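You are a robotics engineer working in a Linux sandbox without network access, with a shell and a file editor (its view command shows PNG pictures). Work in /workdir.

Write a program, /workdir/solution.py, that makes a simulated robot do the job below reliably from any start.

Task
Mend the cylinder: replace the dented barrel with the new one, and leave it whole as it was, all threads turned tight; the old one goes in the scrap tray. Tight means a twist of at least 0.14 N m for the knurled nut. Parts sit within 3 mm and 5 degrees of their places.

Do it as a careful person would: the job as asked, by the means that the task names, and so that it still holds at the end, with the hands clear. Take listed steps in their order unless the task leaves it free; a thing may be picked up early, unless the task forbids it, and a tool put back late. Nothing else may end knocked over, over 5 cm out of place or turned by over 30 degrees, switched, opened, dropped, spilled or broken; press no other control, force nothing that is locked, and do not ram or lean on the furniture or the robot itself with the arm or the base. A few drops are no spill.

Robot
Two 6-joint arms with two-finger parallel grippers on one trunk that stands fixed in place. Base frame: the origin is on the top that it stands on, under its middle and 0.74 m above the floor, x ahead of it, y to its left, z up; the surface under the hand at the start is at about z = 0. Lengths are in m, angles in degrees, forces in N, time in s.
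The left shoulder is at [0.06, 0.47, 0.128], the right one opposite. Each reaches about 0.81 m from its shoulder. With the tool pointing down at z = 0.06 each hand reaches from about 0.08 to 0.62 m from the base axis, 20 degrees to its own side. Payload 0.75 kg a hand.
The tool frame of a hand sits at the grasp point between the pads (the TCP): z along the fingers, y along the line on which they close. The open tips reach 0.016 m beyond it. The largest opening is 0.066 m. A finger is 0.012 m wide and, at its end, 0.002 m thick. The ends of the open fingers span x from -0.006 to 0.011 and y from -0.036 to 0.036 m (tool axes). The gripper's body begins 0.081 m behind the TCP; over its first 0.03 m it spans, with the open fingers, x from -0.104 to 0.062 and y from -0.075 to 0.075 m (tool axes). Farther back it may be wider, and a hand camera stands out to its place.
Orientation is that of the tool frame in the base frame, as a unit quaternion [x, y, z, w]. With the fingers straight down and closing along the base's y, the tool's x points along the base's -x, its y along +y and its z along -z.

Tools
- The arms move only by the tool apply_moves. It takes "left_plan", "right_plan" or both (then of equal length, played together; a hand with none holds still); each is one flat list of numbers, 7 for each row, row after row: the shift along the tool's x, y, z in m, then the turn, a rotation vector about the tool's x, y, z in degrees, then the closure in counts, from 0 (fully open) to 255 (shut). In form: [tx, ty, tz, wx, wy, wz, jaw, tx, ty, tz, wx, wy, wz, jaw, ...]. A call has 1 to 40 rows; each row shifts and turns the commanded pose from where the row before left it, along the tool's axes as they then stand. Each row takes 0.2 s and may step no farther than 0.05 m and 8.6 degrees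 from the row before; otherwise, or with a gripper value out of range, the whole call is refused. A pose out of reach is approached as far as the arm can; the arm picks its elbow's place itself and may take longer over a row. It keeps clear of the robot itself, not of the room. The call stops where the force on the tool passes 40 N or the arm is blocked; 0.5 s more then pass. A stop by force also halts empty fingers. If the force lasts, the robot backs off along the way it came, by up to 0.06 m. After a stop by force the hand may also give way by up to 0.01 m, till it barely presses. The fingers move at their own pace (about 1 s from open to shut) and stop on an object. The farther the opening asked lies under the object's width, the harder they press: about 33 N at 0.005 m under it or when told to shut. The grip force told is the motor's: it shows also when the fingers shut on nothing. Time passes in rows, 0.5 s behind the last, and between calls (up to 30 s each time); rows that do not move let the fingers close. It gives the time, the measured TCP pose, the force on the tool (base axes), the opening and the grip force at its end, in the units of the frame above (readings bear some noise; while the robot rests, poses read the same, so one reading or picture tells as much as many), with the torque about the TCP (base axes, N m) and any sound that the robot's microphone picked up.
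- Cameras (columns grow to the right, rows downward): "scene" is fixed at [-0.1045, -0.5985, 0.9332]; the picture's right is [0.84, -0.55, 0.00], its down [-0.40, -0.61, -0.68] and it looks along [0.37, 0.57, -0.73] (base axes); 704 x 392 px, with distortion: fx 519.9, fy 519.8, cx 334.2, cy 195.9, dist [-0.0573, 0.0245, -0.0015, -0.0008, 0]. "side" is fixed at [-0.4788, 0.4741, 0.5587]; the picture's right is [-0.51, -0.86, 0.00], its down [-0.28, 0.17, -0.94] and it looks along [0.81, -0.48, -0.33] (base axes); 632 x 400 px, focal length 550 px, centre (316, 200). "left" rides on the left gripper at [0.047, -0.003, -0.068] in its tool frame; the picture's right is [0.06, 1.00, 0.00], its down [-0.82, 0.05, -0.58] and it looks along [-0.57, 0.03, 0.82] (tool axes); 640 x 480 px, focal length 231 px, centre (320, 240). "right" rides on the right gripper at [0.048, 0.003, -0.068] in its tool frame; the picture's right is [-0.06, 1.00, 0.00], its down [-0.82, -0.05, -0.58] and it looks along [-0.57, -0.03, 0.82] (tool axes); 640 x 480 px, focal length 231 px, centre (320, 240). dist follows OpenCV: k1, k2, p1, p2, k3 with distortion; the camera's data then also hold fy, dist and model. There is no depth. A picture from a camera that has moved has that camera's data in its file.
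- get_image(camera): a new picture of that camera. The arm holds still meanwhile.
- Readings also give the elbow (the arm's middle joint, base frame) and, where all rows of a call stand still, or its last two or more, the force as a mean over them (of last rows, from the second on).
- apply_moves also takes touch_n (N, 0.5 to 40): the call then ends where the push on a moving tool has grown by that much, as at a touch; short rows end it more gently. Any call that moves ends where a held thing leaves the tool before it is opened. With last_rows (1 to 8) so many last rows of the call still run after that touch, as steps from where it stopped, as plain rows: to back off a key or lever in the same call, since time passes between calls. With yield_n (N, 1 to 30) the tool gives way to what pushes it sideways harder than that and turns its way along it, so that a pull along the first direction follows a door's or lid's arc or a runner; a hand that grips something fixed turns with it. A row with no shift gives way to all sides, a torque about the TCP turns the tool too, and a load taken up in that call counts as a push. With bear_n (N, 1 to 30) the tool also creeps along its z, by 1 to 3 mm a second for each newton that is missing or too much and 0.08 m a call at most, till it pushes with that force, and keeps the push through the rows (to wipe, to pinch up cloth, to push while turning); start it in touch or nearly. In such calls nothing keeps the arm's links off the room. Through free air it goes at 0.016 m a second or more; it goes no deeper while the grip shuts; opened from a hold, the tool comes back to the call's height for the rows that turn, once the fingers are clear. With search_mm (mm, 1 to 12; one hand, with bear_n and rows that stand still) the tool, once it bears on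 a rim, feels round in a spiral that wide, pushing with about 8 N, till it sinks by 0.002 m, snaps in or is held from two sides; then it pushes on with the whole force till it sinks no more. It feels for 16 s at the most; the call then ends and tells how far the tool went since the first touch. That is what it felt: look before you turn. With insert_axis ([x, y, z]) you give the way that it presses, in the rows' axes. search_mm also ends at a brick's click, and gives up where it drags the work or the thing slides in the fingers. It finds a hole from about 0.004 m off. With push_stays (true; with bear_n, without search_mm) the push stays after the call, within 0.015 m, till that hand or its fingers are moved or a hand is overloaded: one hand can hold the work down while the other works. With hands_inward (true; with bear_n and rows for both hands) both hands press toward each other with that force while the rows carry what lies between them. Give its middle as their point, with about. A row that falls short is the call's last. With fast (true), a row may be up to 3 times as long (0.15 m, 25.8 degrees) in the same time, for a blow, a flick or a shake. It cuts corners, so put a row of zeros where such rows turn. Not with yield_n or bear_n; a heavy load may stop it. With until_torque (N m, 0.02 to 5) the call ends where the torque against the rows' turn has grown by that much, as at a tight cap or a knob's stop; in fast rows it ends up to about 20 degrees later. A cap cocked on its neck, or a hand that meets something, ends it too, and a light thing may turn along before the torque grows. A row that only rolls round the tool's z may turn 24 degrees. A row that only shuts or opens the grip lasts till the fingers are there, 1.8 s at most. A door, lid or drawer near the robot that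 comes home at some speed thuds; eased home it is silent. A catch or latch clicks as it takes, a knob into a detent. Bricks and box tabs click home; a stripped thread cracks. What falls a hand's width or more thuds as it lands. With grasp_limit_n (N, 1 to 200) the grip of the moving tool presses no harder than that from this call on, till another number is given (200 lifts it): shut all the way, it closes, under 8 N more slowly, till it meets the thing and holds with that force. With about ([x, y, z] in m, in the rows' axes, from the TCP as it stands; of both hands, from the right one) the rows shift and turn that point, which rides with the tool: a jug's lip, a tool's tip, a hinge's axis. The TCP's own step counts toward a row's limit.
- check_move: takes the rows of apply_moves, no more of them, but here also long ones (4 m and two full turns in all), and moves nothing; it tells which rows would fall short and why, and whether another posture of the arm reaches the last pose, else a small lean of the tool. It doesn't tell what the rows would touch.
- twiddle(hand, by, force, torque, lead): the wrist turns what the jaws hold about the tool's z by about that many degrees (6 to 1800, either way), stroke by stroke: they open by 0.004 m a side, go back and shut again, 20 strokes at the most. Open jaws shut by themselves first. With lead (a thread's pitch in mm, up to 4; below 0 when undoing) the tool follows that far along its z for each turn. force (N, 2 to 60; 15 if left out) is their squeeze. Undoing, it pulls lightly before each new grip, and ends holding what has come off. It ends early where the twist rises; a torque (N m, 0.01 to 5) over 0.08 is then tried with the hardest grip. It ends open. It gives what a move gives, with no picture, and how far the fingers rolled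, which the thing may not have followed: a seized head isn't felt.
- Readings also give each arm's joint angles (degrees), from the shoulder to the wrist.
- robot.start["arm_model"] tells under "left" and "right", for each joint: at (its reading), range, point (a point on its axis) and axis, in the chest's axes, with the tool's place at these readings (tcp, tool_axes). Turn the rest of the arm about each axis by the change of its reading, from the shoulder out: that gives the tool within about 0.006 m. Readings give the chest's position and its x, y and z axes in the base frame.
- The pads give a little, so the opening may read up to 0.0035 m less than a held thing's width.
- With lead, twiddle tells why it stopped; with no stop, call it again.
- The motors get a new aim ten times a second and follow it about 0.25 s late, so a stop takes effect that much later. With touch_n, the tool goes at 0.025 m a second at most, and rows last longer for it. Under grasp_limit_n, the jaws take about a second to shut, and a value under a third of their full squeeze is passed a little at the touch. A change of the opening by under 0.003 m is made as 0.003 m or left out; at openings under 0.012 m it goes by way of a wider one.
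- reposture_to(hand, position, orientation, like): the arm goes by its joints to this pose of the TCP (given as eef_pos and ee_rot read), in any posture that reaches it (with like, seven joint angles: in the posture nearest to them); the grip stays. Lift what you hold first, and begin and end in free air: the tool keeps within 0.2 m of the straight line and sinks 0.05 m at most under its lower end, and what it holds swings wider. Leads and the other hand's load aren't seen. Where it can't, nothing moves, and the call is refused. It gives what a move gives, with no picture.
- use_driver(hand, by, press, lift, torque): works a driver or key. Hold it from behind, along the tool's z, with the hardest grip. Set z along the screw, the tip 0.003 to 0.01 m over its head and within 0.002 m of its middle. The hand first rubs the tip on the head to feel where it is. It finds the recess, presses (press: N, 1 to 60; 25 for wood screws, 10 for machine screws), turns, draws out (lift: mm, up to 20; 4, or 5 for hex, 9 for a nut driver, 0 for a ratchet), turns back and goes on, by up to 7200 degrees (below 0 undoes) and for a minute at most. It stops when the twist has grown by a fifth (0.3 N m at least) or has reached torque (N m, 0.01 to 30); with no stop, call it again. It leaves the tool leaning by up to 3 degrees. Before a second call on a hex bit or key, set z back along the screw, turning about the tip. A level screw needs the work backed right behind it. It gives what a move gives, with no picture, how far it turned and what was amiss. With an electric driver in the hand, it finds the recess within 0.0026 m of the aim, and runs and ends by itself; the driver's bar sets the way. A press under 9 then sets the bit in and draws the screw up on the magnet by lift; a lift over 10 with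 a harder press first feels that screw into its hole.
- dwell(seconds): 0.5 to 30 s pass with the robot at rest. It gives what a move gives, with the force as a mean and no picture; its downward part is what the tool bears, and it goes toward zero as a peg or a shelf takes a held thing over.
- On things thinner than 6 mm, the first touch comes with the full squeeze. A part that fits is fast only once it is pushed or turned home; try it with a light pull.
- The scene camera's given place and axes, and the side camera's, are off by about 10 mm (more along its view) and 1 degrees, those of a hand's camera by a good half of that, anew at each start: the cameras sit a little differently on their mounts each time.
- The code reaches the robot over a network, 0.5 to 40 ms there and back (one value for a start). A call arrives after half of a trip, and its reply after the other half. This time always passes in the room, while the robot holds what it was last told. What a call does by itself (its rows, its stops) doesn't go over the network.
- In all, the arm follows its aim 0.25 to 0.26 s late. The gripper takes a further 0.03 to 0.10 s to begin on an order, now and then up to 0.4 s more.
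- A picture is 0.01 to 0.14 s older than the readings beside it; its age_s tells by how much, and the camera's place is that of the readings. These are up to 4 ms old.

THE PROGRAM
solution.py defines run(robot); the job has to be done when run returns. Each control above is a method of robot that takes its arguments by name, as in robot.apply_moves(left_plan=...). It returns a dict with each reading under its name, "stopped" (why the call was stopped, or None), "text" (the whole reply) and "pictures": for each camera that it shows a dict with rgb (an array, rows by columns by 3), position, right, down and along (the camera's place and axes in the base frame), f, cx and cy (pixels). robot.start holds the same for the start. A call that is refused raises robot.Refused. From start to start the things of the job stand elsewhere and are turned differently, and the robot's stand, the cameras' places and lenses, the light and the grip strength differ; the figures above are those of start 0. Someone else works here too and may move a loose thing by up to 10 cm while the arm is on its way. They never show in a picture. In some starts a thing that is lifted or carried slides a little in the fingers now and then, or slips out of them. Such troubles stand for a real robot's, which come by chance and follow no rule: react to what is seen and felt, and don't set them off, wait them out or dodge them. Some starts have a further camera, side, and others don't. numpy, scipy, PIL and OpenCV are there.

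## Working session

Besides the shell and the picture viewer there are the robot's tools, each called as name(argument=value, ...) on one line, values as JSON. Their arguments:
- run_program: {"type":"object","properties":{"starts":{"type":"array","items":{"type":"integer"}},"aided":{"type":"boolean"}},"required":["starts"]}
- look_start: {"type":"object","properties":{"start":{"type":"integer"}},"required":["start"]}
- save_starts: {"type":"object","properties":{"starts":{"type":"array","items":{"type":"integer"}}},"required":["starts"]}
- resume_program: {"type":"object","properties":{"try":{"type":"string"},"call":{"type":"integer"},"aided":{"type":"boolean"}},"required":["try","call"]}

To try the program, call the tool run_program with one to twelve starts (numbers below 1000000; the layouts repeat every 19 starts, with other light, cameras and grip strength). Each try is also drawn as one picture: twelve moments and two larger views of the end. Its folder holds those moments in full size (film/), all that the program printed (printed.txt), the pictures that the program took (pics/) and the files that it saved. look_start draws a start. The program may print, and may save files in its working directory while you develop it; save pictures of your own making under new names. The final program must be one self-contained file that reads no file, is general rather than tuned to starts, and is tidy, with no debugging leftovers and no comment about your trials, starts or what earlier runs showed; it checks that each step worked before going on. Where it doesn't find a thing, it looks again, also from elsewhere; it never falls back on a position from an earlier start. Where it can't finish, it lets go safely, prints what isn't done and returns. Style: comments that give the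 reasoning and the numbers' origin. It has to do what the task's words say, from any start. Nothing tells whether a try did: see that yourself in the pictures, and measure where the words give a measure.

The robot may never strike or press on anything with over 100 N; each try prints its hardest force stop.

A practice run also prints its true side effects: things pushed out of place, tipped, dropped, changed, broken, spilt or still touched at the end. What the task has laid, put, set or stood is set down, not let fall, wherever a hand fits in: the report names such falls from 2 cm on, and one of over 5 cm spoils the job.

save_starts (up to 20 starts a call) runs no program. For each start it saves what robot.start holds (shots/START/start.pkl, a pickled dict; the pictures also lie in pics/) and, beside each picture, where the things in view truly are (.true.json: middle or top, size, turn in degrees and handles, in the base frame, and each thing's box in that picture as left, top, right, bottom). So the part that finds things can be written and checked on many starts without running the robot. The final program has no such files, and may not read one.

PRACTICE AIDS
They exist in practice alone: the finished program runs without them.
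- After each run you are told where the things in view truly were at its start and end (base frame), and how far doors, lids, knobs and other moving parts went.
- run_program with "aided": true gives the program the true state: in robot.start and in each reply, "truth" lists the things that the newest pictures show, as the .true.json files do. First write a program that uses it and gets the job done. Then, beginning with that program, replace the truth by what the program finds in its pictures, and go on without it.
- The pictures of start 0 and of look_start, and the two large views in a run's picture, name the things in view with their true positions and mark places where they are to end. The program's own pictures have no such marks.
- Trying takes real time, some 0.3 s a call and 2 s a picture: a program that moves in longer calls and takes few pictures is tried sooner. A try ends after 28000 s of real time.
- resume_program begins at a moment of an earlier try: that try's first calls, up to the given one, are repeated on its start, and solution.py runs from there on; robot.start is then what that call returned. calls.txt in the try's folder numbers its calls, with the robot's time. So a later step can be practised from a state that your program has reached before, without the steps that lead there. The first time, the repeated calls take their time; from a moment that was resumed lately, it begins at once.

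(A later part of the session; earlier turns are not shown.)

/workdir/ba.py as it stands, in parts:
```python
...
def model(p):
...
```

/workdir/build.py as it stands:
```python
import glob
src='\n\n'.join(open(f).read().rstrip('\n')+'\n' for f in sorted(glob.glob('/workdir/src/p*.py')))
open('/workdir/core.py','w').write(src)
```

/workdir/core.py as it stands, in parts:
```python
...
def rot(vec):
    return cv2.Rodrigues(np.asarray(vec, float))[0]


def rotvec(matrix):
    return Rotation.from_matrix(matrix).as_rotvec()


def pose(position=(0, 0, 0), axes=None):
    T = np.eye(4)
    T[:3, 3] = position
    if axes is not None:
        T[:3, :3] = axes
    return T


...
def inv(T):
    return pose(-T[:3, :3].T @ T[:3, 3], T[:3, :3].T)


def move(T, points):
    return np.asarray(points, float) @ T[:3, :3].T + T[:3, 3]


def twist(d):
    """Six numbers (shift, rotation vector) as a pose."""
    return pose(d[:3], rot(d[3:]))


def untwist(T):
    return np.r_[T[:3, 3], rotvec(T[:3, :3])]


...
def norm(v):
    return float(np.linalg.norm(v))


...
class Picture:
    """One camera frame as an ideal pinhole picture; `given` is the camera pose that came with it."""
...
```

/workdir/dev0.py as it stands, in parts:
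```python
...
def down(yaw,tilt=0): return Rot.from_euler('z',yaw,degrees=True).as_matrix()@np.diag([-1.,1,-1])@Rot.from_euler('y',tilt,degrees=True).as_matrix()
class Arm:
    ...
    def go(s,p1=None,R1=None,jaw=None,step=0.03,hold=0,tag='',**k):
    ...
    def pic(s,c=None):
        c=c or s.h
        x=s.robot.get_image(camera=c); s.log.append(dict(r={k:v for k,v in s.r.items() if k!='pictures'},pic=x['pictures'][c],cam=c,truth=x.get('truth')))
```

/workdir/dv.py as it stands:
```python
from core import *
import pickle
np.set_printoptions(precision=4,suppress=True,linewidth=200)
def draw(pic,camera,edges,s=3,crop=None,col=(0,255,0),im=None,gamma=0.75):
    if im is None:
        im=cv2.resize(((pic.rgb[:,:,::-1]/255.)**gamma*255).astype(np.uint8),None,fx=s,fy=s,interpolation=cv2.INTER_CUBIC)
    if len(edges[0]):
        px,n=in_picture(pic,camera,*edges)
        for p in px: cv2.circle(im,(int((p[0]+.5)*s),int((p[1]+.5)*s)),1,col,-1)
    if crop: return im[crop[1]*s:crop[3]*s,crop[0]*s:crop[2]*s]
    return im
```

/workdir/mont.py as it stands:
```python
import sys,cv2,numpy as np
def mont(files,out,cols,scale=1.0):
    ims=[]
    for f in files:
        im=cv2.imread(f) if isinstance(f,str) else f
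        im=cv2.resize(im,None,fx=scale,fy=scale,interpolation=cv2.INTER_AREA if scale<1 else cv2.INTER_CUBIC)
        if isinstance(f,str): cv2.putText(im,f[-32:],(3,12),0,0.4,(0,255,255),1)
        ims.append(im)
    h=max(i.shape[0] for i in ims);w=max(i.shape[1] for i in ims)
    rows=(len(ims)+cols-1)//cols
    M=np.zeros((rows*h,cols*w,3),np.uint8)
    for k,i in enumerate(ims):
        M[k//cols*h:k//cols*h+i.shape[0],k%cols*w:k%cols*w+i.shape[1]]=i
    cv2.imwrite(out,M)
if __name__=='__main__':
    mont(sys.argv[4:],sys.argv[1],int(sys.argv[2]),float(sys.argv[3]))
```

View /workdir/v/a.png

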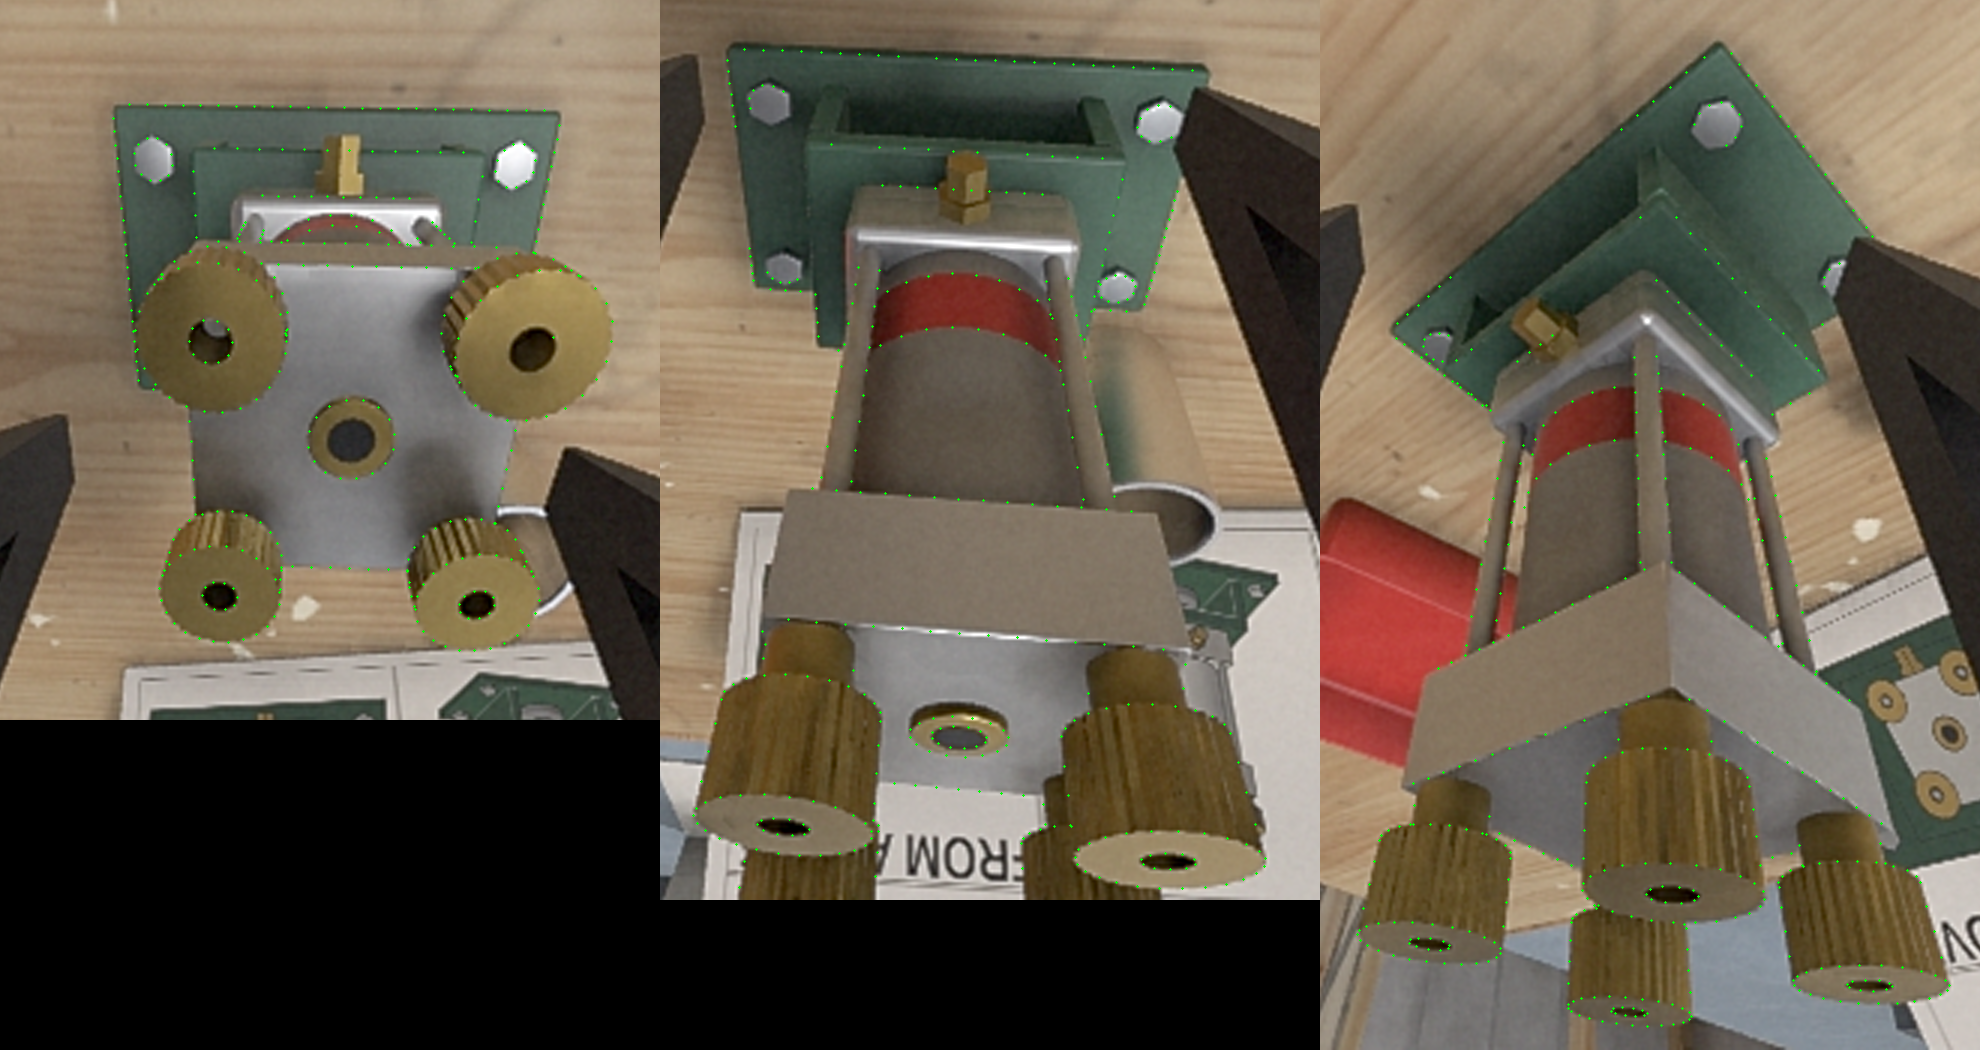

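```bash
cd /workdir
cat > kin0.py <<'E'
from dv import *
class Kin:
    def __init__(s,model,chest=(0,0,.128)):
        k=[i for i,(a,b) in enumerate(model['range']) if b>a]; s.k=k
        s.q0=np.radians(np.array(model['at'])[k]); s.ax=np.array(model['axis'])[k]; s.ax/=np.linalg.norm(s.ax,axis=1)[:,None]
        s.pt=np.array(model['point'])[k]+chest
        s.T0=pose(np.array(model['tcp'])+chest,Rotation.from_matrix(np.array(model['tool_axes']).T).as_matrix())
    def fk(s,q,full=False):
        T=np.eye(4);A=[];P=[]
        for a,p,d in zip(s.ax,s.pt,q-s.q0):
            A.append(T[:3,:3]@a);P.append(move(T,p))
            R=rot(a*d);T=T@pose(p-R@p,R)
        T=T@s.T0
        if full:return T,np.array(A),np.array(P)
        return T
    def ik(s,T,q):
        for i in range(8):
            F,A,P=s.fk(q,True);J=np.r_[np.cross(A,F[:3,3]-P).T,A.T]
            q=q+np.linalg.solve(J,np.r_[T[:3,3]-F[:3,3],rotvec(T[:3,:3]@F[:3,:3].T)])
        return q
E
cat > cal0.py <<'E'
from kin0 import *
from scipy.optimize import least_squares
for s in range(6):
  S=pickle.load(open(f'shots/{s}/start.pkl','rb'))
  for h in('left','right'):
    K=Kin(S['arm_model'][h]);X=inv(K.T0)@Picture(S['pictures'][h]).given
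    print(s,h,X[:3,3]*1e3,X[:3,:3].T.ravel(), np.degrees(untwist(inv(K.T0)@pose(S[h+'_eef_pos'],Rotation.from_quat(S[h+'_ee_rot']).as_matrix()))[3:]).round(2),((K.T0[:3,3]-S[h+'_eef_pos'])*1e3).round(1))
S=pickle.load(open('shots/0/start.pkl','rb'));K=Kin(S['arm_model']['left']);X0=inv(K.T0)@Picture(S['pictures']['left']).given
L=pickle.load(open('runs/003_start0/log.pkl','rb'));L=L[:1]+L[7:-3]
cams,p=pickle.load(open('ba.pkl','rb'))
D=[]
for i,(l,c) in enumerate(zip(L,cams)):
    if i in(4,6,8,24):continue
    qr=np.radians(np.array(l['r']['left_joint angles'])[K.k]);q=K.ik(Picture(l['pic']).given@inv(X0),qr)
    D.append((q,c));
    if i<3 or i>20:print(np.degrees(q-qr).round(2))
def res(x):
    r=[]
    for q,c in D:
        d=untwist(inv(K.fk(q+np.r_[x[:5],0])@X0@twist(x[5:11]))@c);r.append(d*[1e3,1e3,1e3,200,200,200])
    return np.ravel(r)
x=least_squares(res,np.zeros(11)).x
print(np.degrees(x[:5]),x[5:8]*1e3,np.degrees(x[8:]));print((res(x).reshape(-1,6)*[1,1,1,.286,.286,.286]).round(2))
E
python3 cal0.py
```

```text
0 left [ 47.4615  -3.1909 -69.279 ] [ 0.0584  0.9983 -0.0012 -0.8173  0.0471 -0.5743 -0.5733  0.0346  0.8187] [ 0.07 -0.07  0.01] [-0.1  0.1  0. ]
0 right [ 48.7372   3.1567 -67.1871] [-0.0612  0.9981 -0.0012 -0.817  -0.0508 -0.5743 -0.5733 -0.0342  0.8186] [-0.02  0.08  0.02] [ 0.1  0.1 -0.1]
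1 left [ 46.8917  -2.2949 -69.3887] [ 0.0596  0.9982  0.0015 -0.8166  0.0496 -0.575  -0.5741  0.033   0.8181] [ 0.1   0.05 -0.05] [ 0.2  0.1 -0.2]
1 right [ 46.3897   2.3792 -68.0332] [-0.06    0.9982  0.0012 -0.8167 -0.0484 -0.575  -0.5739 -0.0354  0.8181] [-0.03  0.02 -0.03] [-0.1  0.   0. ]
2 left [ 47.0754  -3.1826 -69.3777] [ 0.0608  0.9982 -0.001  -0.8169  0.0492 -0.5747 -0.5736  0.0357  0.8183] [0.01 0.03 0.  ] [0.  0.1 0. ]
2 right [ 47.7027   2.9103 -68.1581] [-0.0588  0.9983 -0.0015 -0.8169 -0.049  -0.5746 -0.5737 -0.0326  0.8184] [0.02 0.01 0.  ] [ 0.1  0.1 -0.1]
3 left [ 46.8293  -3.2151 -69.0245] [ 0.059   0.9983 -0.0004 -0.8164  0.0481 -0.5755 -0.5745  0.0343  0.8178] [-0.03  0.1   0.01] [-0.2 -0.2 -0. ]
3 right [ 47.3778   2.7928 -68.2155] [-0.0606  0.9982 -0.0006 -0.8163 -0.0499 -0.5755 -0.5744 -0.0344  0.8178] [-0.01 -0.02  0.03] [ 0.2  0.1 -0.2]
4 left [ 47.2483  -3.3075 -69.4391] [ 0.0594  0.9982 -0.001  -0.8171  0.048  -0.5745 -0.5734  0.035   0.8185] [ 0.01 -0.03  0.05] [ 0.2 -0.2 -0.1]
4 right [ 47.7172   2.718  -68.1045] [-0.0604  0.9982 -0.0011 -0.8171 -0.0501 -0.5743 -0.5733 -0.0338  0.8187] [-0.07  0.07  0.06] [-0.1  0.1  0. ]
5 left [ 47.4751  -3.4541 -69.2302] [ 0.0602  0.9982 -0.0012 -0.8171  0.0486 -0.5745 -0.5734  0.0355  0.8185] [-0.03  0.   -0.03] [-0.2 -0.1  0.1]
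5 right [ 47.6492   2.9713 -68.0982] [-0.0596  0.9982 -0.0009 -0.8171 -0.0493 -0.5744 -0.5735 -0.0335  0.8185] [-0.01 -0.03  0.01] [0.1 0.1 0.1]
[ 0.04 -0.02  0.   -0.03 -0.05  0.04]
[-0.01  0.02 -0.02  0.   -0.03  0.08]
[-0.04  0.05 -0.13  0.08  0.01 -0.06]
[-0.03  0.09 -0.13  0.09 -0.03  0.  ]
[ 0.04  0.14 -0.14  0.12  0.08  0.02]
[ 0.07  0.17 -0.2   0.13  0.12 -0.04]
[ 0.07  0.11 -0.11  0.1   0.08  0.08]
[-0.2527 -1.4334  0.2129  2.9113 -1.4122] [-3.2692 -6.3896  5.0833] [ 0.1084 -1.8151  2.3113]
[[ 0.35  0.32  0.15  0.02  0.06 -0.02]
 [ 0.45  0.09  0.76  0.01  0.01 -0.01]
 [ 0.43 -0.18  0.3   0.    0.03  0.01]
 [ 0.35 -0.34  0.06  0.02  0.01  0.04]
 [ 0.29 -0.21  0.14  0.07  0.03 -0.03]
 [ 0.15 -0.1   0.25  0.07  0.04 -0.03]
 [ 0.64  0.    0.25  0.02  0.02  0.01]
 [ 0.6  -0.05  0.53  0.02  0.02 -0.04]
 [ 0.47  0.01  0.55  0.04 -0.01  0.  ]
 [ 0.49  0.27  0.7   0.07  0.06 -0.04]
 [ 0.26  0.26  0.78  0.09  0.06 -0.05]
 [ 0.28  0.18  0.78  0.06  0.01 -0.01]
 [-0.34 -0.32  0.05 -0.09 -0.   -0.04]
 [-0.5  -0.36 -0.61 -0.01 -0.03 -0.02]
 [-0.16 -0.8  -1.02  0.05 -0.08 -0.03]
 [-0.89 -0.24 -0.18 -0.05 -0.01 -0.03]
 [-0.89  0.56 -0.76 -0.14 -0.02  0.06]
 [-0.95  0.25 -1.08  0.02 -0.14  0.09]
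 [-0.77  0.45 -0.69 -0.13  0.02  0.07]
 [ 0.15  0.06 -0.43 -0.11  0.01  0.01]
 [-0.58  0.03 -0.34  0.05 -0.08  0.07]
 [ 0.17  0.11 -0.21 -0.11 -0.   -0.01]]
```

```bash
cd /workdir; cat > solution.py <<'E'
import sys; sys.path.insert(0,'/workdir')
from kin0 import *
import dev0
def run(robot):
    a=dev0.Arm(robot,'left'); a.show=lambda *x:None
    K=Kin(robot.start['arm_model']['left'])
    c=np.array([0.235,0.075,0]);log=[]
    a.go(c+[0,0,0.26],dev0.down(0))
    q=K.ik(pose(a.p,a.R),K.q0)
    def step(dq,hold=0,tag=''):
        nonlocal q
        q=q+np.radians(dq);T=K.fk(q);a.go(T[:3,3],T[:3,:3],hold=hold)
        log.append((q,{k:v for k,v in a.r.items() if k!='pictures'},tag))
    step(np.zeros(6))
    for sg in (1,-1,1):
        for i in range(16): step(sg*0.2*np.ones(6),hold=2,tag='all')
    for j in range(6):
        for sg in (-1,1):
            for i in range(8): step(sg*0.4*np.eye(6)[j],hold=2,tag=str(j))
    rng=np.random.default_rng(0);q1=q.copy()
    for i in range(40):
        step(np.degrees(q1-q)+rng.normal(0,1.5,6),hold=2,tag='rnd')
    pickle.dump(log,open('log.pkl','wb'))
E
cat > an1.py <<'E'
from kin0 import *
import sys
S=pickle.load(open('shots/0/start.pkl','rb'));K=Kin(S['arm_model']['left'])
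log=pickle.load(open(sys.argv[1]+'/log.pkl','rb'))
def qread(K,r,h):
    q0=np.radians(np.array(r[h+'_joint angles'])[K.k]);T=pose(r[h+'_eef_pos'],Rotation.from_quat(r[h+'_ee_rot']).as_matrix())
    F,A,P=K.fk(q0,True);J=np.r_[np.cross(A,F[:3,3]-P).T,A.T]
    w=np.r_[[1/.00012]*3,[1/.0008]*3]
    e=np.r_[T[:3,3]-F[:3,3],rotvec(T[:3,:3]@F[:3,:3].T)]
    d=np.linalg.lstsq(np.r_[J*w[:,None],np.eye(6)/.0007],np.r_[e*w,np.zeros(6)],rcond=None)[0]
    return q0+d,J.T@np.r_[r[h+'_force'],r[h+'_moment']]
np.set_printoptions(precision=2,suppress=True,linewidth=200,formatter={'float':lambda x:'%5.2f'%x})
if __name__=='__main__':
  qp=None
  for qc,r,tag in log[:49]+log[65:97]+log[145:165]:
    q,tau=qread(K,r,'left')
    if qp is None:qp=q
    print(tag,'lag',np.degrees(qc-q),'dq',np.degrees(q-qp),'tau',tau);qp=q
E
```

```text
(no output)
```

run_program(starts=[0])

```text
start 0: the program ran to its end; ended at 211 s after 186 calls; force stops 0; side effects: none; picture: runs/004_start0/film.png
truly, at the start (base frame, m): new barrel middle [0.325, 0.144, 0.035], turned -49.0 degrees; end cover middle [0.235, 0.075, 0.149], turned -90.0 degrees; knurled nut middle [0.212, 0.098, 0.17], turned -90.0 degrees; knurled nut middle [0.258, 0.098, 0.17], turned -90.0 degrees; knurled nut middle [0.212, 0.052, 0.17], turned -90.0 degrees; knurled nut middle [0.258, 0.052, 0.17], turned -90.0 degrees; dented barrel middle [0.235, 0.075, 0.105], turned -90.0 degrees; scrap tray top [0.319, -0.163, 0.004], turned -79.0 degrees; leaflet middle [0.512, 0.198, 0.133], turned -83.0 degrees; blue parts tray middle [0.255, 0.395, 0.008], turned -90.0 degrees; scrap tray middle [0.319, -0.163, 0.018], turned -79.0 degrees
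truly, at the end (base frame, m): new barrel middle [0.325, 0.144, 0.035], turned -49.0 degrees; end cover middle [0.235, 0.075, 0.149], turned -90.0 degrees; knurled nut middle [0.212, 0.098, 0.17], turned -90.0 degrees; knurled nut middle [0.258, 0.098, 0.17], turned -90.0 degrees; knurled nut middle [0.212, 0.052, 0.17], turned -90.0 degrees; knurled nut middle [0.258, 0.052, 0.17], turned -90.0 degrees; dented barrel middle [0.235, 0.075, 0.105], turned -90.0 degrees; scrap tray top [0.319, -0.163, 0.004], turned -79.0 degrees; scrap tray middle [0.319, -0.163, 0.018], turned -79.0 degrees; leaflet middle [0.512, 0.198, 0.133], turned -83.0 degrees; blue parts tray middle [0.255, 0.395, 0.008], turned -90.0 degrees
```

```bash
cd /workdir; python3 an1.py runs/004_start0
```

```text
 lag [ 0.01  0.16 -0.15  0.25 -0.29 -0.05] dq [ 0.00  0.00  0.00  0.00  0.00  0.00] tau [-0.26  0.54  1.78 -0.05  1.36 -0.01]
all lag [ 0.08  0.30  0.05  0.39 -0.11  0.03] dq [ 0.14  0.05  0.00  0.06  0.02  0.12] tau [ 0.13 -0.74 -0.48 -0.00  0.13 -0.02]
all lag [ 0.12  0.43 -0.05  0.32  0.23 -0.03] dq [ 0.15  0.07  0.30  0.27 -0.14  0.26] tau [-0.47 -1.09 -1.10 -0.25 -0.17  0.01]
all lag [ 0.09  0.20  0.16  0.35 -0.02 -0.06] dq [ 0.24  0.44 -0.01  0.18  0.45  0.23] tau [-0.08 -0.21  0.82 -0.09  0.68  0.05]
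all lag [-0.09  0.26  0.35  0.54  0.08 -0.14] dq [ 0.38  0.14  0.01  0.00  0.09  0.29] tau [-0.15 -0.52 -0.62 -0.10 -0.31 -0.05]
all lag [-0.14  0.40  0.37  0.64  0.09 -0.23] dq [ 0.25  0.06  0.18  0.11  0.19  0.29] tau [ 0.50 -0.88 -0.82  0.17 -0.27 -0.03]
all lag [-0.02  0.39  0.46  0.63  0.22 -0.14] dq [ 0.08  0.21  0.11  0.21  0.07  0.11] tau [-0.11 -0.70 -0.83 -0.14 -0.37 -0.01]
all lag [ 0.10  0.16  0.62  0.45 -0.04 -0.06] dq [ 0.09  0.42  0.04  0.37  0.46  0.13] tau [-0.37 -0.33 -0.13 -0.22 -0.04  0.03]
all lag [-0.04  0.31  0.47  0.44  0.09 -0.14] dq [ 0.33  0.05  0.36  0.21  0.07  0.28] tau [-0.21 -0.34 -0.71 -0.15 -0.47 -0.01]
all lag [-0.01  0.52  0.07  0.47  0.30 -0.14] dq [ 0.17 -0.01  0.60  0.18 -0.01  0.20] tau [-0.04 -0.98 -0.92 -0.03 -0.17  0.01]
all lag [-0.14  0.30  0.26  0.52  0.21 -0.05] dq [ 0.33  0.41  0.01  0.15  0.29  0.11] tau [-0.32 -0.60  0.00 -0.14  0.29  0.01]
all lag [-0.10  0.13  0.34  0.43  0.00 -0.16] dq [ 0.16  0.37  0.12  0.29  0.41  0.31] tau [-0.34 -0.51  0.34 -0.23  0.44  0.00]
all lag [-0.09  0.18  0.47  0.41 -0.23 -0.13] dq [ 0.20  0.15  0.08  0.21  0.43  0.17] tau [ 0.11 -0.01  0.52 -0.03  0.37  0.01]
all lag [-0.15 -0.03  0.66  0.40 -0.20 -0.28] dq [ 0.25  0.41  0.00  0.22  0.17  0.35] tau [ 0.22 -0.19  0.52  0.04  0.42  0.02]
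all lag [-0.16  0.06  0.64  0.46 -0.29 -0.29] dq [ 0.21  0.12  0.22  0.13  0.30  0.22] tau [-0.28 -0.69 -0.03 -0.18  0.25  0.00]
all lag [-0.07  0.06  0.57  0.50 -0.17 -0.16] dq [ 0.11  0.20  0.28  0.16  0.08  0.07] tau [ 0.40 -0.42 -0.21  0.10  0.00  0.01]
all lag [-0.07  0.13  0.58  0.51 -0.18 -0.17] dq [ 0.20  0.12  0.19  0.19  0.21  0.21] tau [-0.55 -0.16  0.35 -0.28  0.24  0.02]
all lag [-0.27 -0.08  0.36  0.31 -0.37 -0.37] dq [ 0.00  0.01  0.01 -0.00 -0.01 -0.00] tau [-0.28  0.13  0.41 -0.17  0.24  0.02]
all lag [-0.42 -0.29  0.12  0.24  0.00 -0.43] dq [-0.04  0.00  0.04 -0.13 -0.57 -0.14] tau [ 0.06 -0.55 -1.46  0.07 -0.71 -0.00]
all lag [-0.35 -0.44 -0.08  0.11 -0.13 -0.33] dq [-0.27 -0.04  0.00 -0.07 -0.07 -0.30] tau [ 0.37 -0.54 -0.92  0.23 -0.32  0.00]
all lag [-0.47 -0.68 -0.23  0.20 -0.15 -0.47] dq [-0.08  0.04 -0.05 -0.29 -0.18 -0.06] tau [ 0.42  0.75  0.90  0.21  0.38 -0.00]
all lag [-0.30 -0.87 -0.18  0.04 -0.36 -0.28] dq [-0.37 -0.00 -0.25 -0.04  0.01 -0.39] tau [ 0.41  0.57  0.75  0.17  0.41  0.01]
all lag [-0.24 -1.06 -0.35  0.24 -0.02 -0.22] dq [-0.26 -0.02 -0.04 -0.40 -0.54 -0.26] tau [ 0.01  0.11 -0.87  0.01 -0.62  0.04]
all lag [-0.23 -1.23 -0.52  0.18 -0.08 -0.15] dq [-0.22 -0.03 -0.02 -0.14 -0.14 -0.28] tau [-0.10  0.83  0.12  0.00 -0.24  0.04]
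all lag [-0.33 -1.44 -0.11  0.25 -0.25 -0.28] dq [-0.10  0.01 -0.61 -0.27 -0.02 -0.06] tau [-0.25  0.83 -0.16 -0.08 -0.49  0.03]
all lag [-0.31 -1.58 -0.05  0.24 -0.45 -0.15] dq [-0.22 -0.06 -0.26 -0.19 -0.01 -0.33] tau [ 0.31  0.64  0.18  0.17 -0.13 -0.01]
all lag [-0.26 -1.63 -0.22  0.01 -0.31 -0.14] dq [-0.25 -0.15 -0.02  0.03 -0.33 -0.22] tau [ 0.05  1.38  0.34  0.09 -0.41 -0.01]
all lag [-0.46 -1.76 -0.13  0.23 -0.49 -0.25] dq [ 0.00 -0.08 -0.29 -0.42 -0.03 -0.09] tau [-0.08  1.99  1.29  0.00 -0.10  0.02]
all lag [-0.39 -1.84 -0.10  0.03 -0.57 -0.16] dq [-0.27 -0.12 -0.23  0.00 -0.12 -0.29] tau [ 0.57  1.26  0.85  0.33  0.05 -0.02]
all lag [-0.37 -1.74 -0.14  0.16 -0.42 -0.18] dq [-0.21 -0.30 -0.15 -0.33 -0.35 -0.18] tau [-0.24  0.63  0.06 -0.05 -0.17  0.01]
all lag [-0.16 -1.84 -0.01  0.23 -0.59  0.05] dq [-0.41 -0.10 -0.33 -0.27 -0.02 -0.43] tau [-0.03  1.38  0.87  0.06 -0.01  0.04]
all lag [-0.21 -1.55 -0.04  0.14 -0.20 -0.02] dq [-0.15 -0.49 -0.17 -0.11 -0.59 -0.13] tau [ 0.30  0.77 -0.70  0.19 -0.92 -0.00]
all lag [-0.25 -1.65 -0.23  0.25 -0.10 -0.02] dq [-0.16 -0.10 -0.01 -0.31 -0.30 -0.21] tau [ 0.31  0.73 -0.35  0.19 -0.57  0.02]
all lag [-0.04 -1.41 -0.03  0.37  0.11  0.18] dq [-0.01 -0.03 -0.00  0.08 -0.02  0.00] tau [-0.02  0.05 -1.28 -0.03 -1.04  0.01]
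all lag [ 0.04 -1.18  0.23  0.37 -0.32  0.26] dq [ 0.12 -0.04 -0.06  0.20  0.63  0.12] tau [-0.63  1.70  1.82 -0.33  0.45 -0.03]
all lag [ 0.05 -0.95  0.44  0.44 -0.28  0.15] dq [ 0.19 -0.02 -0.01  0.13  0.16  0.31] tau [ 0.15  0.26  0.77  0.01  0.38 -0.02]
all lag [-0.01 -0.72  0.25  0.37 -0.02  0.04] dq [ 0.26 -0.03  0.39  0.26 -0.07  0.30] tau [ 0.24 -0.18 -1.00  0.05 -0.77 -0.02]
all lag [-0.05 -0.51  0.46  0.55 -0.04  0.02] dq [ 0.24 -0.01 -0.02  0.03  0.23  0.22] tau [-0.07 -0.42 -1.20 -0.06 -0.91  0.00]
all lag [-0.08 -0.30  0.59  0.47 -0.15 -0.07] dq [ 0.23 -0.01  0.07  0.28  0.31  0.29] tau [-0.32 -0.48 -0.42 -0.17 -0.19 -0.01]
all lag [ 0.01 -0.12  0.55  0.35 -0.01 -0.06] dq [ 0.11  0.02  0.25  0.32  0.06  0.19] tau [-0.35 -0.89 -1.41 -0.23 -0.71 -0.02]
all lag [-0.10  0.09  0.56  0.38 -0.02 -0.07] dq [ 0.32 -0.01  0.19  0.16  0.20  0.22] tau [-0.17 -0.91 -0.44 -0.06  0.02 -0.05]
all lag [-0.02  0.22  0.66  0.45 -0.12  0.00] dq [ 0.11  0.07  0.10  0.14  0.30  0.12] tau [ 0.09 -0.30  0.18 -0.01  0.23  0.02]
all lag [-0.10  0.18  0.75  0.43 -0.00 -0.15] dq [ 0.28  0.24  0.11  0.21  0.08  0.36] tau [-0.49 -0.90 -0.79 -0.26 -0.28 -0.01]
all lag [ 0.02  0.23  0.62  0.37 -0.01 -0.17] dq [ 0.08  0.14  0.33  0.27  0.21  0.22] tau [-0.25 -0.73 -0.26 -0.17  0.06 -0.00]
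all lag [ 0.03  0.31  0.65  0.45  0.21 -0.17] dq [ 0.19  0.12  0.17  0.12 -0.02  0.20] tau [ 0.01 -1.03 -0.81 -0.02 -0.20 -0.00]
all lag [ 0.08  0.28  0.45  0.15  0.04  0.02] dq [ 0.15  0.23  0.40  0.50  0.37  0.00] tau [-0.55 -1.08 -1.22 -0.22 -0.41 -0.01]
all lag [ 0.11  0.23  0.46  0.26  0.16 -0.02] dq [ 0.17  0.25  0.19  0.09  0.08  0.25] tau [-0.25 -0.38  0.17 -0.15  0.22  0.00]
all lag [ 0.09  0.35  0.34  0.25  0.29 -0.05] dq [ 0.22  0.08  0.33  0.20  0.07  0.22] tau [ 0.26 -0.50 -0.57  0.08 -0.30  0.00]
all lag [-0.04  0.36  0.05  0.33  0.08 -0.17] dq [ 0.33  0.19  0.49  0.12  0.41  0.32] tau [ 0.36  0.14  0.66  0.20  0.32 -0.03]
1 lag [ 0.07 -0.37  0.27  0.24 -0.27 -0.07] dq [-0.11  0.33 -0.22  0.09  0.34 -0.09] tau [ 0.04 -0.41 -0.05 -0.05  0.36 -0.02]
1 lag [ 0.04 -0.79  0.33  0.25 -0.30 -0.03] dq [ 0.02  0.02 -0.06 -0.00  0.03 -0.04] tau [-0.08  0.53  0.97 -0.09  0.34  0.03]
1 lag [-0.05 -1.18  0.36  0.24 -0.29 -0.13] dq [ 0.09 -0.00 -0.03  0.01 -0.00  0.10] tau [ 0.29  0.86  0.82  0.13  0.05 -0.02]
1 lag [-0.08 -1.52  0.28  0.27 -0.08 -0.14] dq [ 0.03 -0.06  0.08 -0.03 -0.21  0.01] tau [-0.55 -0.01 -2.12 -0.23 -1.63 -0.02]
1 lag [-0.07 -1.93  0.46  0.24 -0.39 -0.14] dq [-0.01  0.01 -0.19  0.03  0.31  0.00] tau [-0.02  0.66 -0.19 -0.03 -0.65 -0.02]
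1 lag [-0.11 -2.18  0.43  0.48 -0.39 -0.14] dq [ 0.04 -0.15  0.04 -0.24 -0.00  0.00] tau [-0.02  1.21  0.30  0.03 -0.53 -0.02]
1 lag [-0.10 -2.12  0.49  0.41 -0.41 -0.15] dq [-0.01 -0.46 -0.06  0.07  0.02  0.01] tau [-0.15  0.38 -0.63 -0.11 -0.72  0.01]
1 lag [-0.09 -2.04  0.48  0.42 -0.35 -0.14] dq [-0.01 -0.48  0.00 -0.01 -0.06 -0.00] tau [-0.30  0.82 -0.14 -0.18 -0.59  0.03]
1 lag [-0.13 -1.58  0.46  0.44 -0.18 -0.11] dq [ 0.05 -0.06  0.02 -0.02 -0.17 -0.03] tau [ 0.01 -0.39 -2.26  0.07 -1.51  0.03]
1 lag [-0.20 -1.16  0.40  0.45 -0.14 -0.14] dq [ 0.06 -0.02  0.06 -0.00 -0.04  0.03] tau [-0.39 -0.67 -1.60 -0.09 -0.83 -0.00]
1 lag [-0.19 -0.74  0.34  0.35 -0.13 -0.09] dq [-0.01 -0.02  0.06  0.09 -0.01 -0.05] tau [ 0.04 -0.92 -1.63  0.03 -0.66  0.00]
1 lag [-0.18 -0.34  0.37  0.35 -0.25 -0.14] dq [-0.01  0.00 -0.03  0.01  0.12  0.05] tau [-0.20 -0.32  0.38 -0.08  0.46  0.04]
1 lag [-0.17  0.05  0.34  0.34 -0.12 -0.19] dq [-0.00  0.01  0.03  0.01 -0.13  0.05] tau [-0.30 -0.63 -0.58 -0.15  0.04  0.01]
1 lag [-0.21  0.06  0.36  0.35 -0.17 -0.15] dq [ 0.03  0.39 -0.02 -0.00  0.06 -0.04] tau [-0.42 -0.01  0.87 -0.22  0.61  0.06]
1 lag [-0.22  0.23  0.44  0.38 -0.20 -0.15] dq [ 0.01  0.23 -0.08 -0.03  0.03  0.00] tau [-0.15  0.51  1.14 -0.12  0.65  0.00]
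1 lag [-0.21  0.14  0.44  0.35 -0.21 -0.19] dq [-0.01  0.50  0.00  0.03  0.01  0.04] tau [ 0.16 -0.01  1.00  0.04  0.77 -0.01]
2 lag [-0.21  0.09  0.08  0.35 -0.20 -0.19] dq [-0.00  0.05 -0.04 -0.00 -0.00 -0.00] tau [-0.02  0.30  2.19 -0.08  1.49 -0.01]
2 lag [-0.21  0.05 -0.13  0.34 -0.27 -0.14] dq [-0.00  0.04 -0.20  0.01  0.07 -0.05] tau [ 0.07  0.79  2.25 -0.12  1.46  0.02]
2 lag [-0.21 -0.02  0.07  0.36 -0.29 -0.15] dq [ 0.01  0.07 -0.59 -0.02  0.02  0.01] tau [-0.30  0.44  1.73 -0.23  1.24 -0.02]
2 lag [-0.21 -0.02  0.08  0.24 -0.28 -0.11] dq [-0.00  0.00 -0.41  0.12 -0.01 -0.04] tau [ 0.31  0.67  2.16  0.04  1.32 -0.02]
2 lag [-0.21 -0.06  0.14  0.22 -0.31 -0.17] dq [ 0.00  0.03 -0.46  0.02  0.03  0.06] tau [ 0.24  0.49  2.21  0.01  1.51  0.00]
2 lag [-0.21 -0.06  0.23  0.39 -0.43 -0.17] dq [-0.00  0.01 -0.49 -0.17  0.12 -0.01] tau [ 0.18  0.80  1.82  0.05  1.06 -0.00]
2 lag [-0.21 -0.11  0.14  0.35 -0.46 -0.17] dq [-0.00  0.05 -0.31  0.04  0.03  0.00] tau [ 0.13  1.00  2.27 -0.07  1.31  0.03]
2 lag [-0.21 -0.13  0.17  0.32 -0.48 -0.17] dq [ 0.00  0.01 -0.43  0.03  0.03  0.01] tau [-0.03  0.92  2.37 -0.12  1.41  0.01]
2 lag [-0.21 -0.11  0.44  0.36 -0.22 -0.12] dq [ 0.01 -0.01  0.12 -0.04 -0.26 -0.05] tau [-0.05 -0.81 -1.38 -0.01 -0.55  0.04]
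2 lag [-0.21 -0.14  0.13  0.34  0.06 -0.16] dq [-0.01  0.03  0.71  0.03 -0.28  0.04] tau [ 0.05 -0.18 -0.12 -0.03 -0.00 -0.05]
2 lag [-0.21 -0.12  0.05  0.34  0.10 -0.16] dq [ 0.01 -0.02  0.48 -0.00 -0.04 -0.00] tau [ 0.23 -0.87 -0.96  0.14 -0.22  0.01]
2 lag [-0.20 -0.13  0.36  0.32  0.09 -0.15] dq [-0.02  0.01  0.09  0.02  0.01 -0.01] tau [ 0.42 -0.73 -1.48  0.24 -0.75  0.04]
2 lag [-0.19 -0.14  0.55  0.33 -0.19 -0.20] dq [-0.00  0.01  0.21 -0.02  0.28  0.05] tau [ 0.66 -0.66 -0.27  0.34 -0.01 -0.02]
2 lag [-0.23 -0.12  0.25  0.38 -0.09 -0.15] dq [ 0.03 -0.02  0.70 -0.04 -0.10 -0.04] tau [-0.04 -0.20 -0.60 -0.02 -0.36 -0.02]
2 lag [-0.20 -0.11  0.39  0.36 -0.08 -0.19] dq [-0.03 -0.01  0.27  0.01 -0.01  0.04] tau [ 0.12 -0.47 -0.93  0.14 -0.44  0.03]
2 lag [-0.18 -0.13  0.29  0.38 -0.18 -0.12] dq [-0.02  0.02  0.49 -0.01  0.10 -0.07] tau [-0.38 -0.69 -1.30 -0.10 -0.49  0.05]
rnd lag [ 0.01 -0.51 -0.06  0.38  0.09  0.28] dq [ 0.00  0.19  1.31  0.15 -1.08  0.14] tau [-0.06 -0.64 -1.75 -0.01 -0.87 -0.01]
rnd lag [ 0.01  0.38 -0.52  0.26  0.05 -0.14] dq [ 1.76  0.73 -1.55 -1.93 -0.09 -0.05] tau [ 0.00  0.65  2.28  0.01  1.43  0.02]
rnd lag [-0.04 -1.49 -0.44  0.43  0.05  0.01] dq [-5.39  0.13 -0.90  0.63  0.12 -0.69] tau [ 0.30  1.24  0.95  0.07  0.10  0.01]
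rnd lag [-0.01  0.45  0.11  0.57  0.07  0.09] dq [ 4.07 -0.05  1.13  3.00 -0.20  0.92] tau [-0.03 -0.32  0.01 -0.03  0.16  0.02]
rnd lag [ 0.11 -0.92 -0.56 -0.04  0.29 -0.09] dq [ 0.62 -0.05 -0.26 -2.82  0.09 -0.01] tau [-0.34  1.06  1.14 -0.13  0.18 -0.01]
rnd lag [-0.34 -1.45  0.35  0.35  0.35 -0.02] dq [-2.42  0.08 -0.03  1.80  0.95  0.14] tau [ 0.32 -0.32 -2.08  0.17 -1.70  0.00]
rnd lag [-0.05 -1.23  0.83  0.55 -0.60 -0.01] dq [ 0.25 -0.10  0.94  1.23 -1.25  1.72] tau [-0.35 -0.68 -2.02 -0.08 -1.11  0.00]
rnd lag [ 0.14  0.14 -0.03  0.02  0.32  0.01] dq [ 2.80 -0.01  0.08 -2.18  3.15  0.65] tau [-0.04 -0.34 -0.28  0.04 -0.19 -0.03]
rnd lag [-0.06  0.34  0.07  0.33 -0.15 -0.34] dq [ 0.89  0.61  0.04 -1.65 -1.73 -1.60] tau [ 0.01 -0.44  0.08  0.02  0.48  0.01]
rnd lag [-0.28 -1.11  0.31  0.36 -0.27 -0.23] dq [-4.41  0.07 -0.13  2.82 -1.65 -2.09] tau [-0.32 -0.67 -1.72 -0.11 -0.89  0.02]
rnd lag [ 0.16 -1.79  0.65  0.21  0.09  0.07] dq [ 0.84 -1.67  1.63 -1.63  1.91  0.30] tau [-0.27 -0.07 -2.45 -0.03 -2.09 -0.02]
rnd lag [ 0.16  0.28 -0.08  0.06 -0.42  0.09] dq [ 3.03  1.67 -0.93 -2.41  0.10  1.40] tau [-0.39  0.62  2.39 -0.12  1.71 -0.06]
rnd lag [-0.42 -2.05  0.90  0.72 -0.57  0.08] dq [-0.29 -0.58  0.80  0.67 -0.92  0.39] tau [ 0.35 -0.08 -2.22  0.12 -1.62 -0.01]
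rnd lag [-0.23  0.26 -0.26  0.57 -0.16 -0.41] dq [-1.62  1.62 -1.28  1.18  0.02 -2.55] tau [ 0.13  0.38  2.32 -0.01  1.70 -0.00]
rnd lag [-0.10 -1.82  0.37  0.53 -0.27  0.60] dq [-2.12  0.03 -0.05  2.93 -0.45  3.17] tau [ 0.67 -0.18 -2.02  0.35 -1.43  0.00]
rnd lag [ 0.24 -0.42 -0.13  0.04  0.15 -0.29] dq [ 1.14  0.01 -1.02 -2.56  1.08 -0.10] tau [-0.18  1.20  2.36 -0.08  1.09  0.03]
rnd lag [ 0.15 -1.78 -0.48  0.08  0.32 -0.01] dq [ 0.76 -1.88 -1.02 -1.04  0.21 -0.35] tau [-0.47  1.55  1.10 -0.18 -0.10 -0.02]
rnd lag [-0.13 -1.49  0.28  0.10 -0.25 -0.41] dq [-0.20 -1.02  2.56  0.16 -1.25 -0.15] tau [ 0.09 -0.47 -2.49  0.03 -1.58  0.04]
rnd lag [-0.21  0.33 -0.20  0.29  0.02 -0.15] dq [-3.05  0.37 -1.71  1.89  0.68 -0.88] tau [ 0.23  0.64  2.40  0.00  1.49  0.04]
rnd lag [-0.06 -1.21  0.09  0.34  0.40 -0.10] dq [ 4.26 -0.18  2.72  0.87  1.00  1.39] tau [-0.20  0.25 -1.10 -0.10 -1.18  0.01]
```

```bash
cd /workdir; cat > solution.py <<'E'
import sys; sys.path.insert(0,'/workdir')
from kin0 import *
import dev0
from dev0 import down
def run(robot):
    tr=robot.start['truth']
    c=np.array([t for t in tr if t['name']=='end cover'][0]['centre']);c[2]=0
    cy=[t for t in tr if t['name']=='end cover'][0]['yaw']+90
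    h='left' if c[1]>0.01 else 'right'; sg=1 if h=='left' else -1
    o=dev0.Arm(robot,'right' if h=='left' else 'left'); o.show=lambda *x:None
    o.go([0.3,-sg*0.47,0.33],down(0))
    a=dev0.Arm(robot,h); a.show=lambda *x:None
    K=Kin(robot.start['arm_model'][h]);mv=[]
    def go(p=None,R=None,**k):
        a.go(p,R,**k);mv.append((pose(a.p,a.R),{k:v for k,v in a.r.items() if k!='pictures'}))
    go(c+[0,0,0.25],down(0),hold=3);a.pic()
    for yaw in (-40,-80,-120,-160,-100,-20,40,80):
        go(None,down(yaw*sg),hold=3);a.pic()
    go(None,down(0),hold=3);a.pic()
    for p,yaw in [((-.05,0,.23),0),((.04,0,.23),0),((0,.04,.23),0),((0,-.03,.23),0),((0,.1,.30),-45),((.08,.1,.25),-110),((-.08,.12,.25),-60),((-.02,.2,.22),-90),((0.02,.3,.2),-90),((0.02,.3,.1),-90),((0.02,.3,.07),-90),((0.0,.2,.12),-90),((0.0,.2,.25),-90)]:
        go(c+np.array(p)*[1,sg,1],down(yaw*sg),hold=3); a.pic()
    go([0.25,sg*0.22,0.14],down(-sg*0),hold=3) if abs(c[1]-sg*.22)>.17 else go([0.3,sg*0.32,0.14],down(0),hold=3)
    a.pic()
    for j in (60,110,160,200,0):
        go(jaw=j,hold=2); a.pic()
    pickle.dump((h,c,cy,robot.start,a.log,mv),open('log.pkl','wb'))
E
```

```text
(no output)
```

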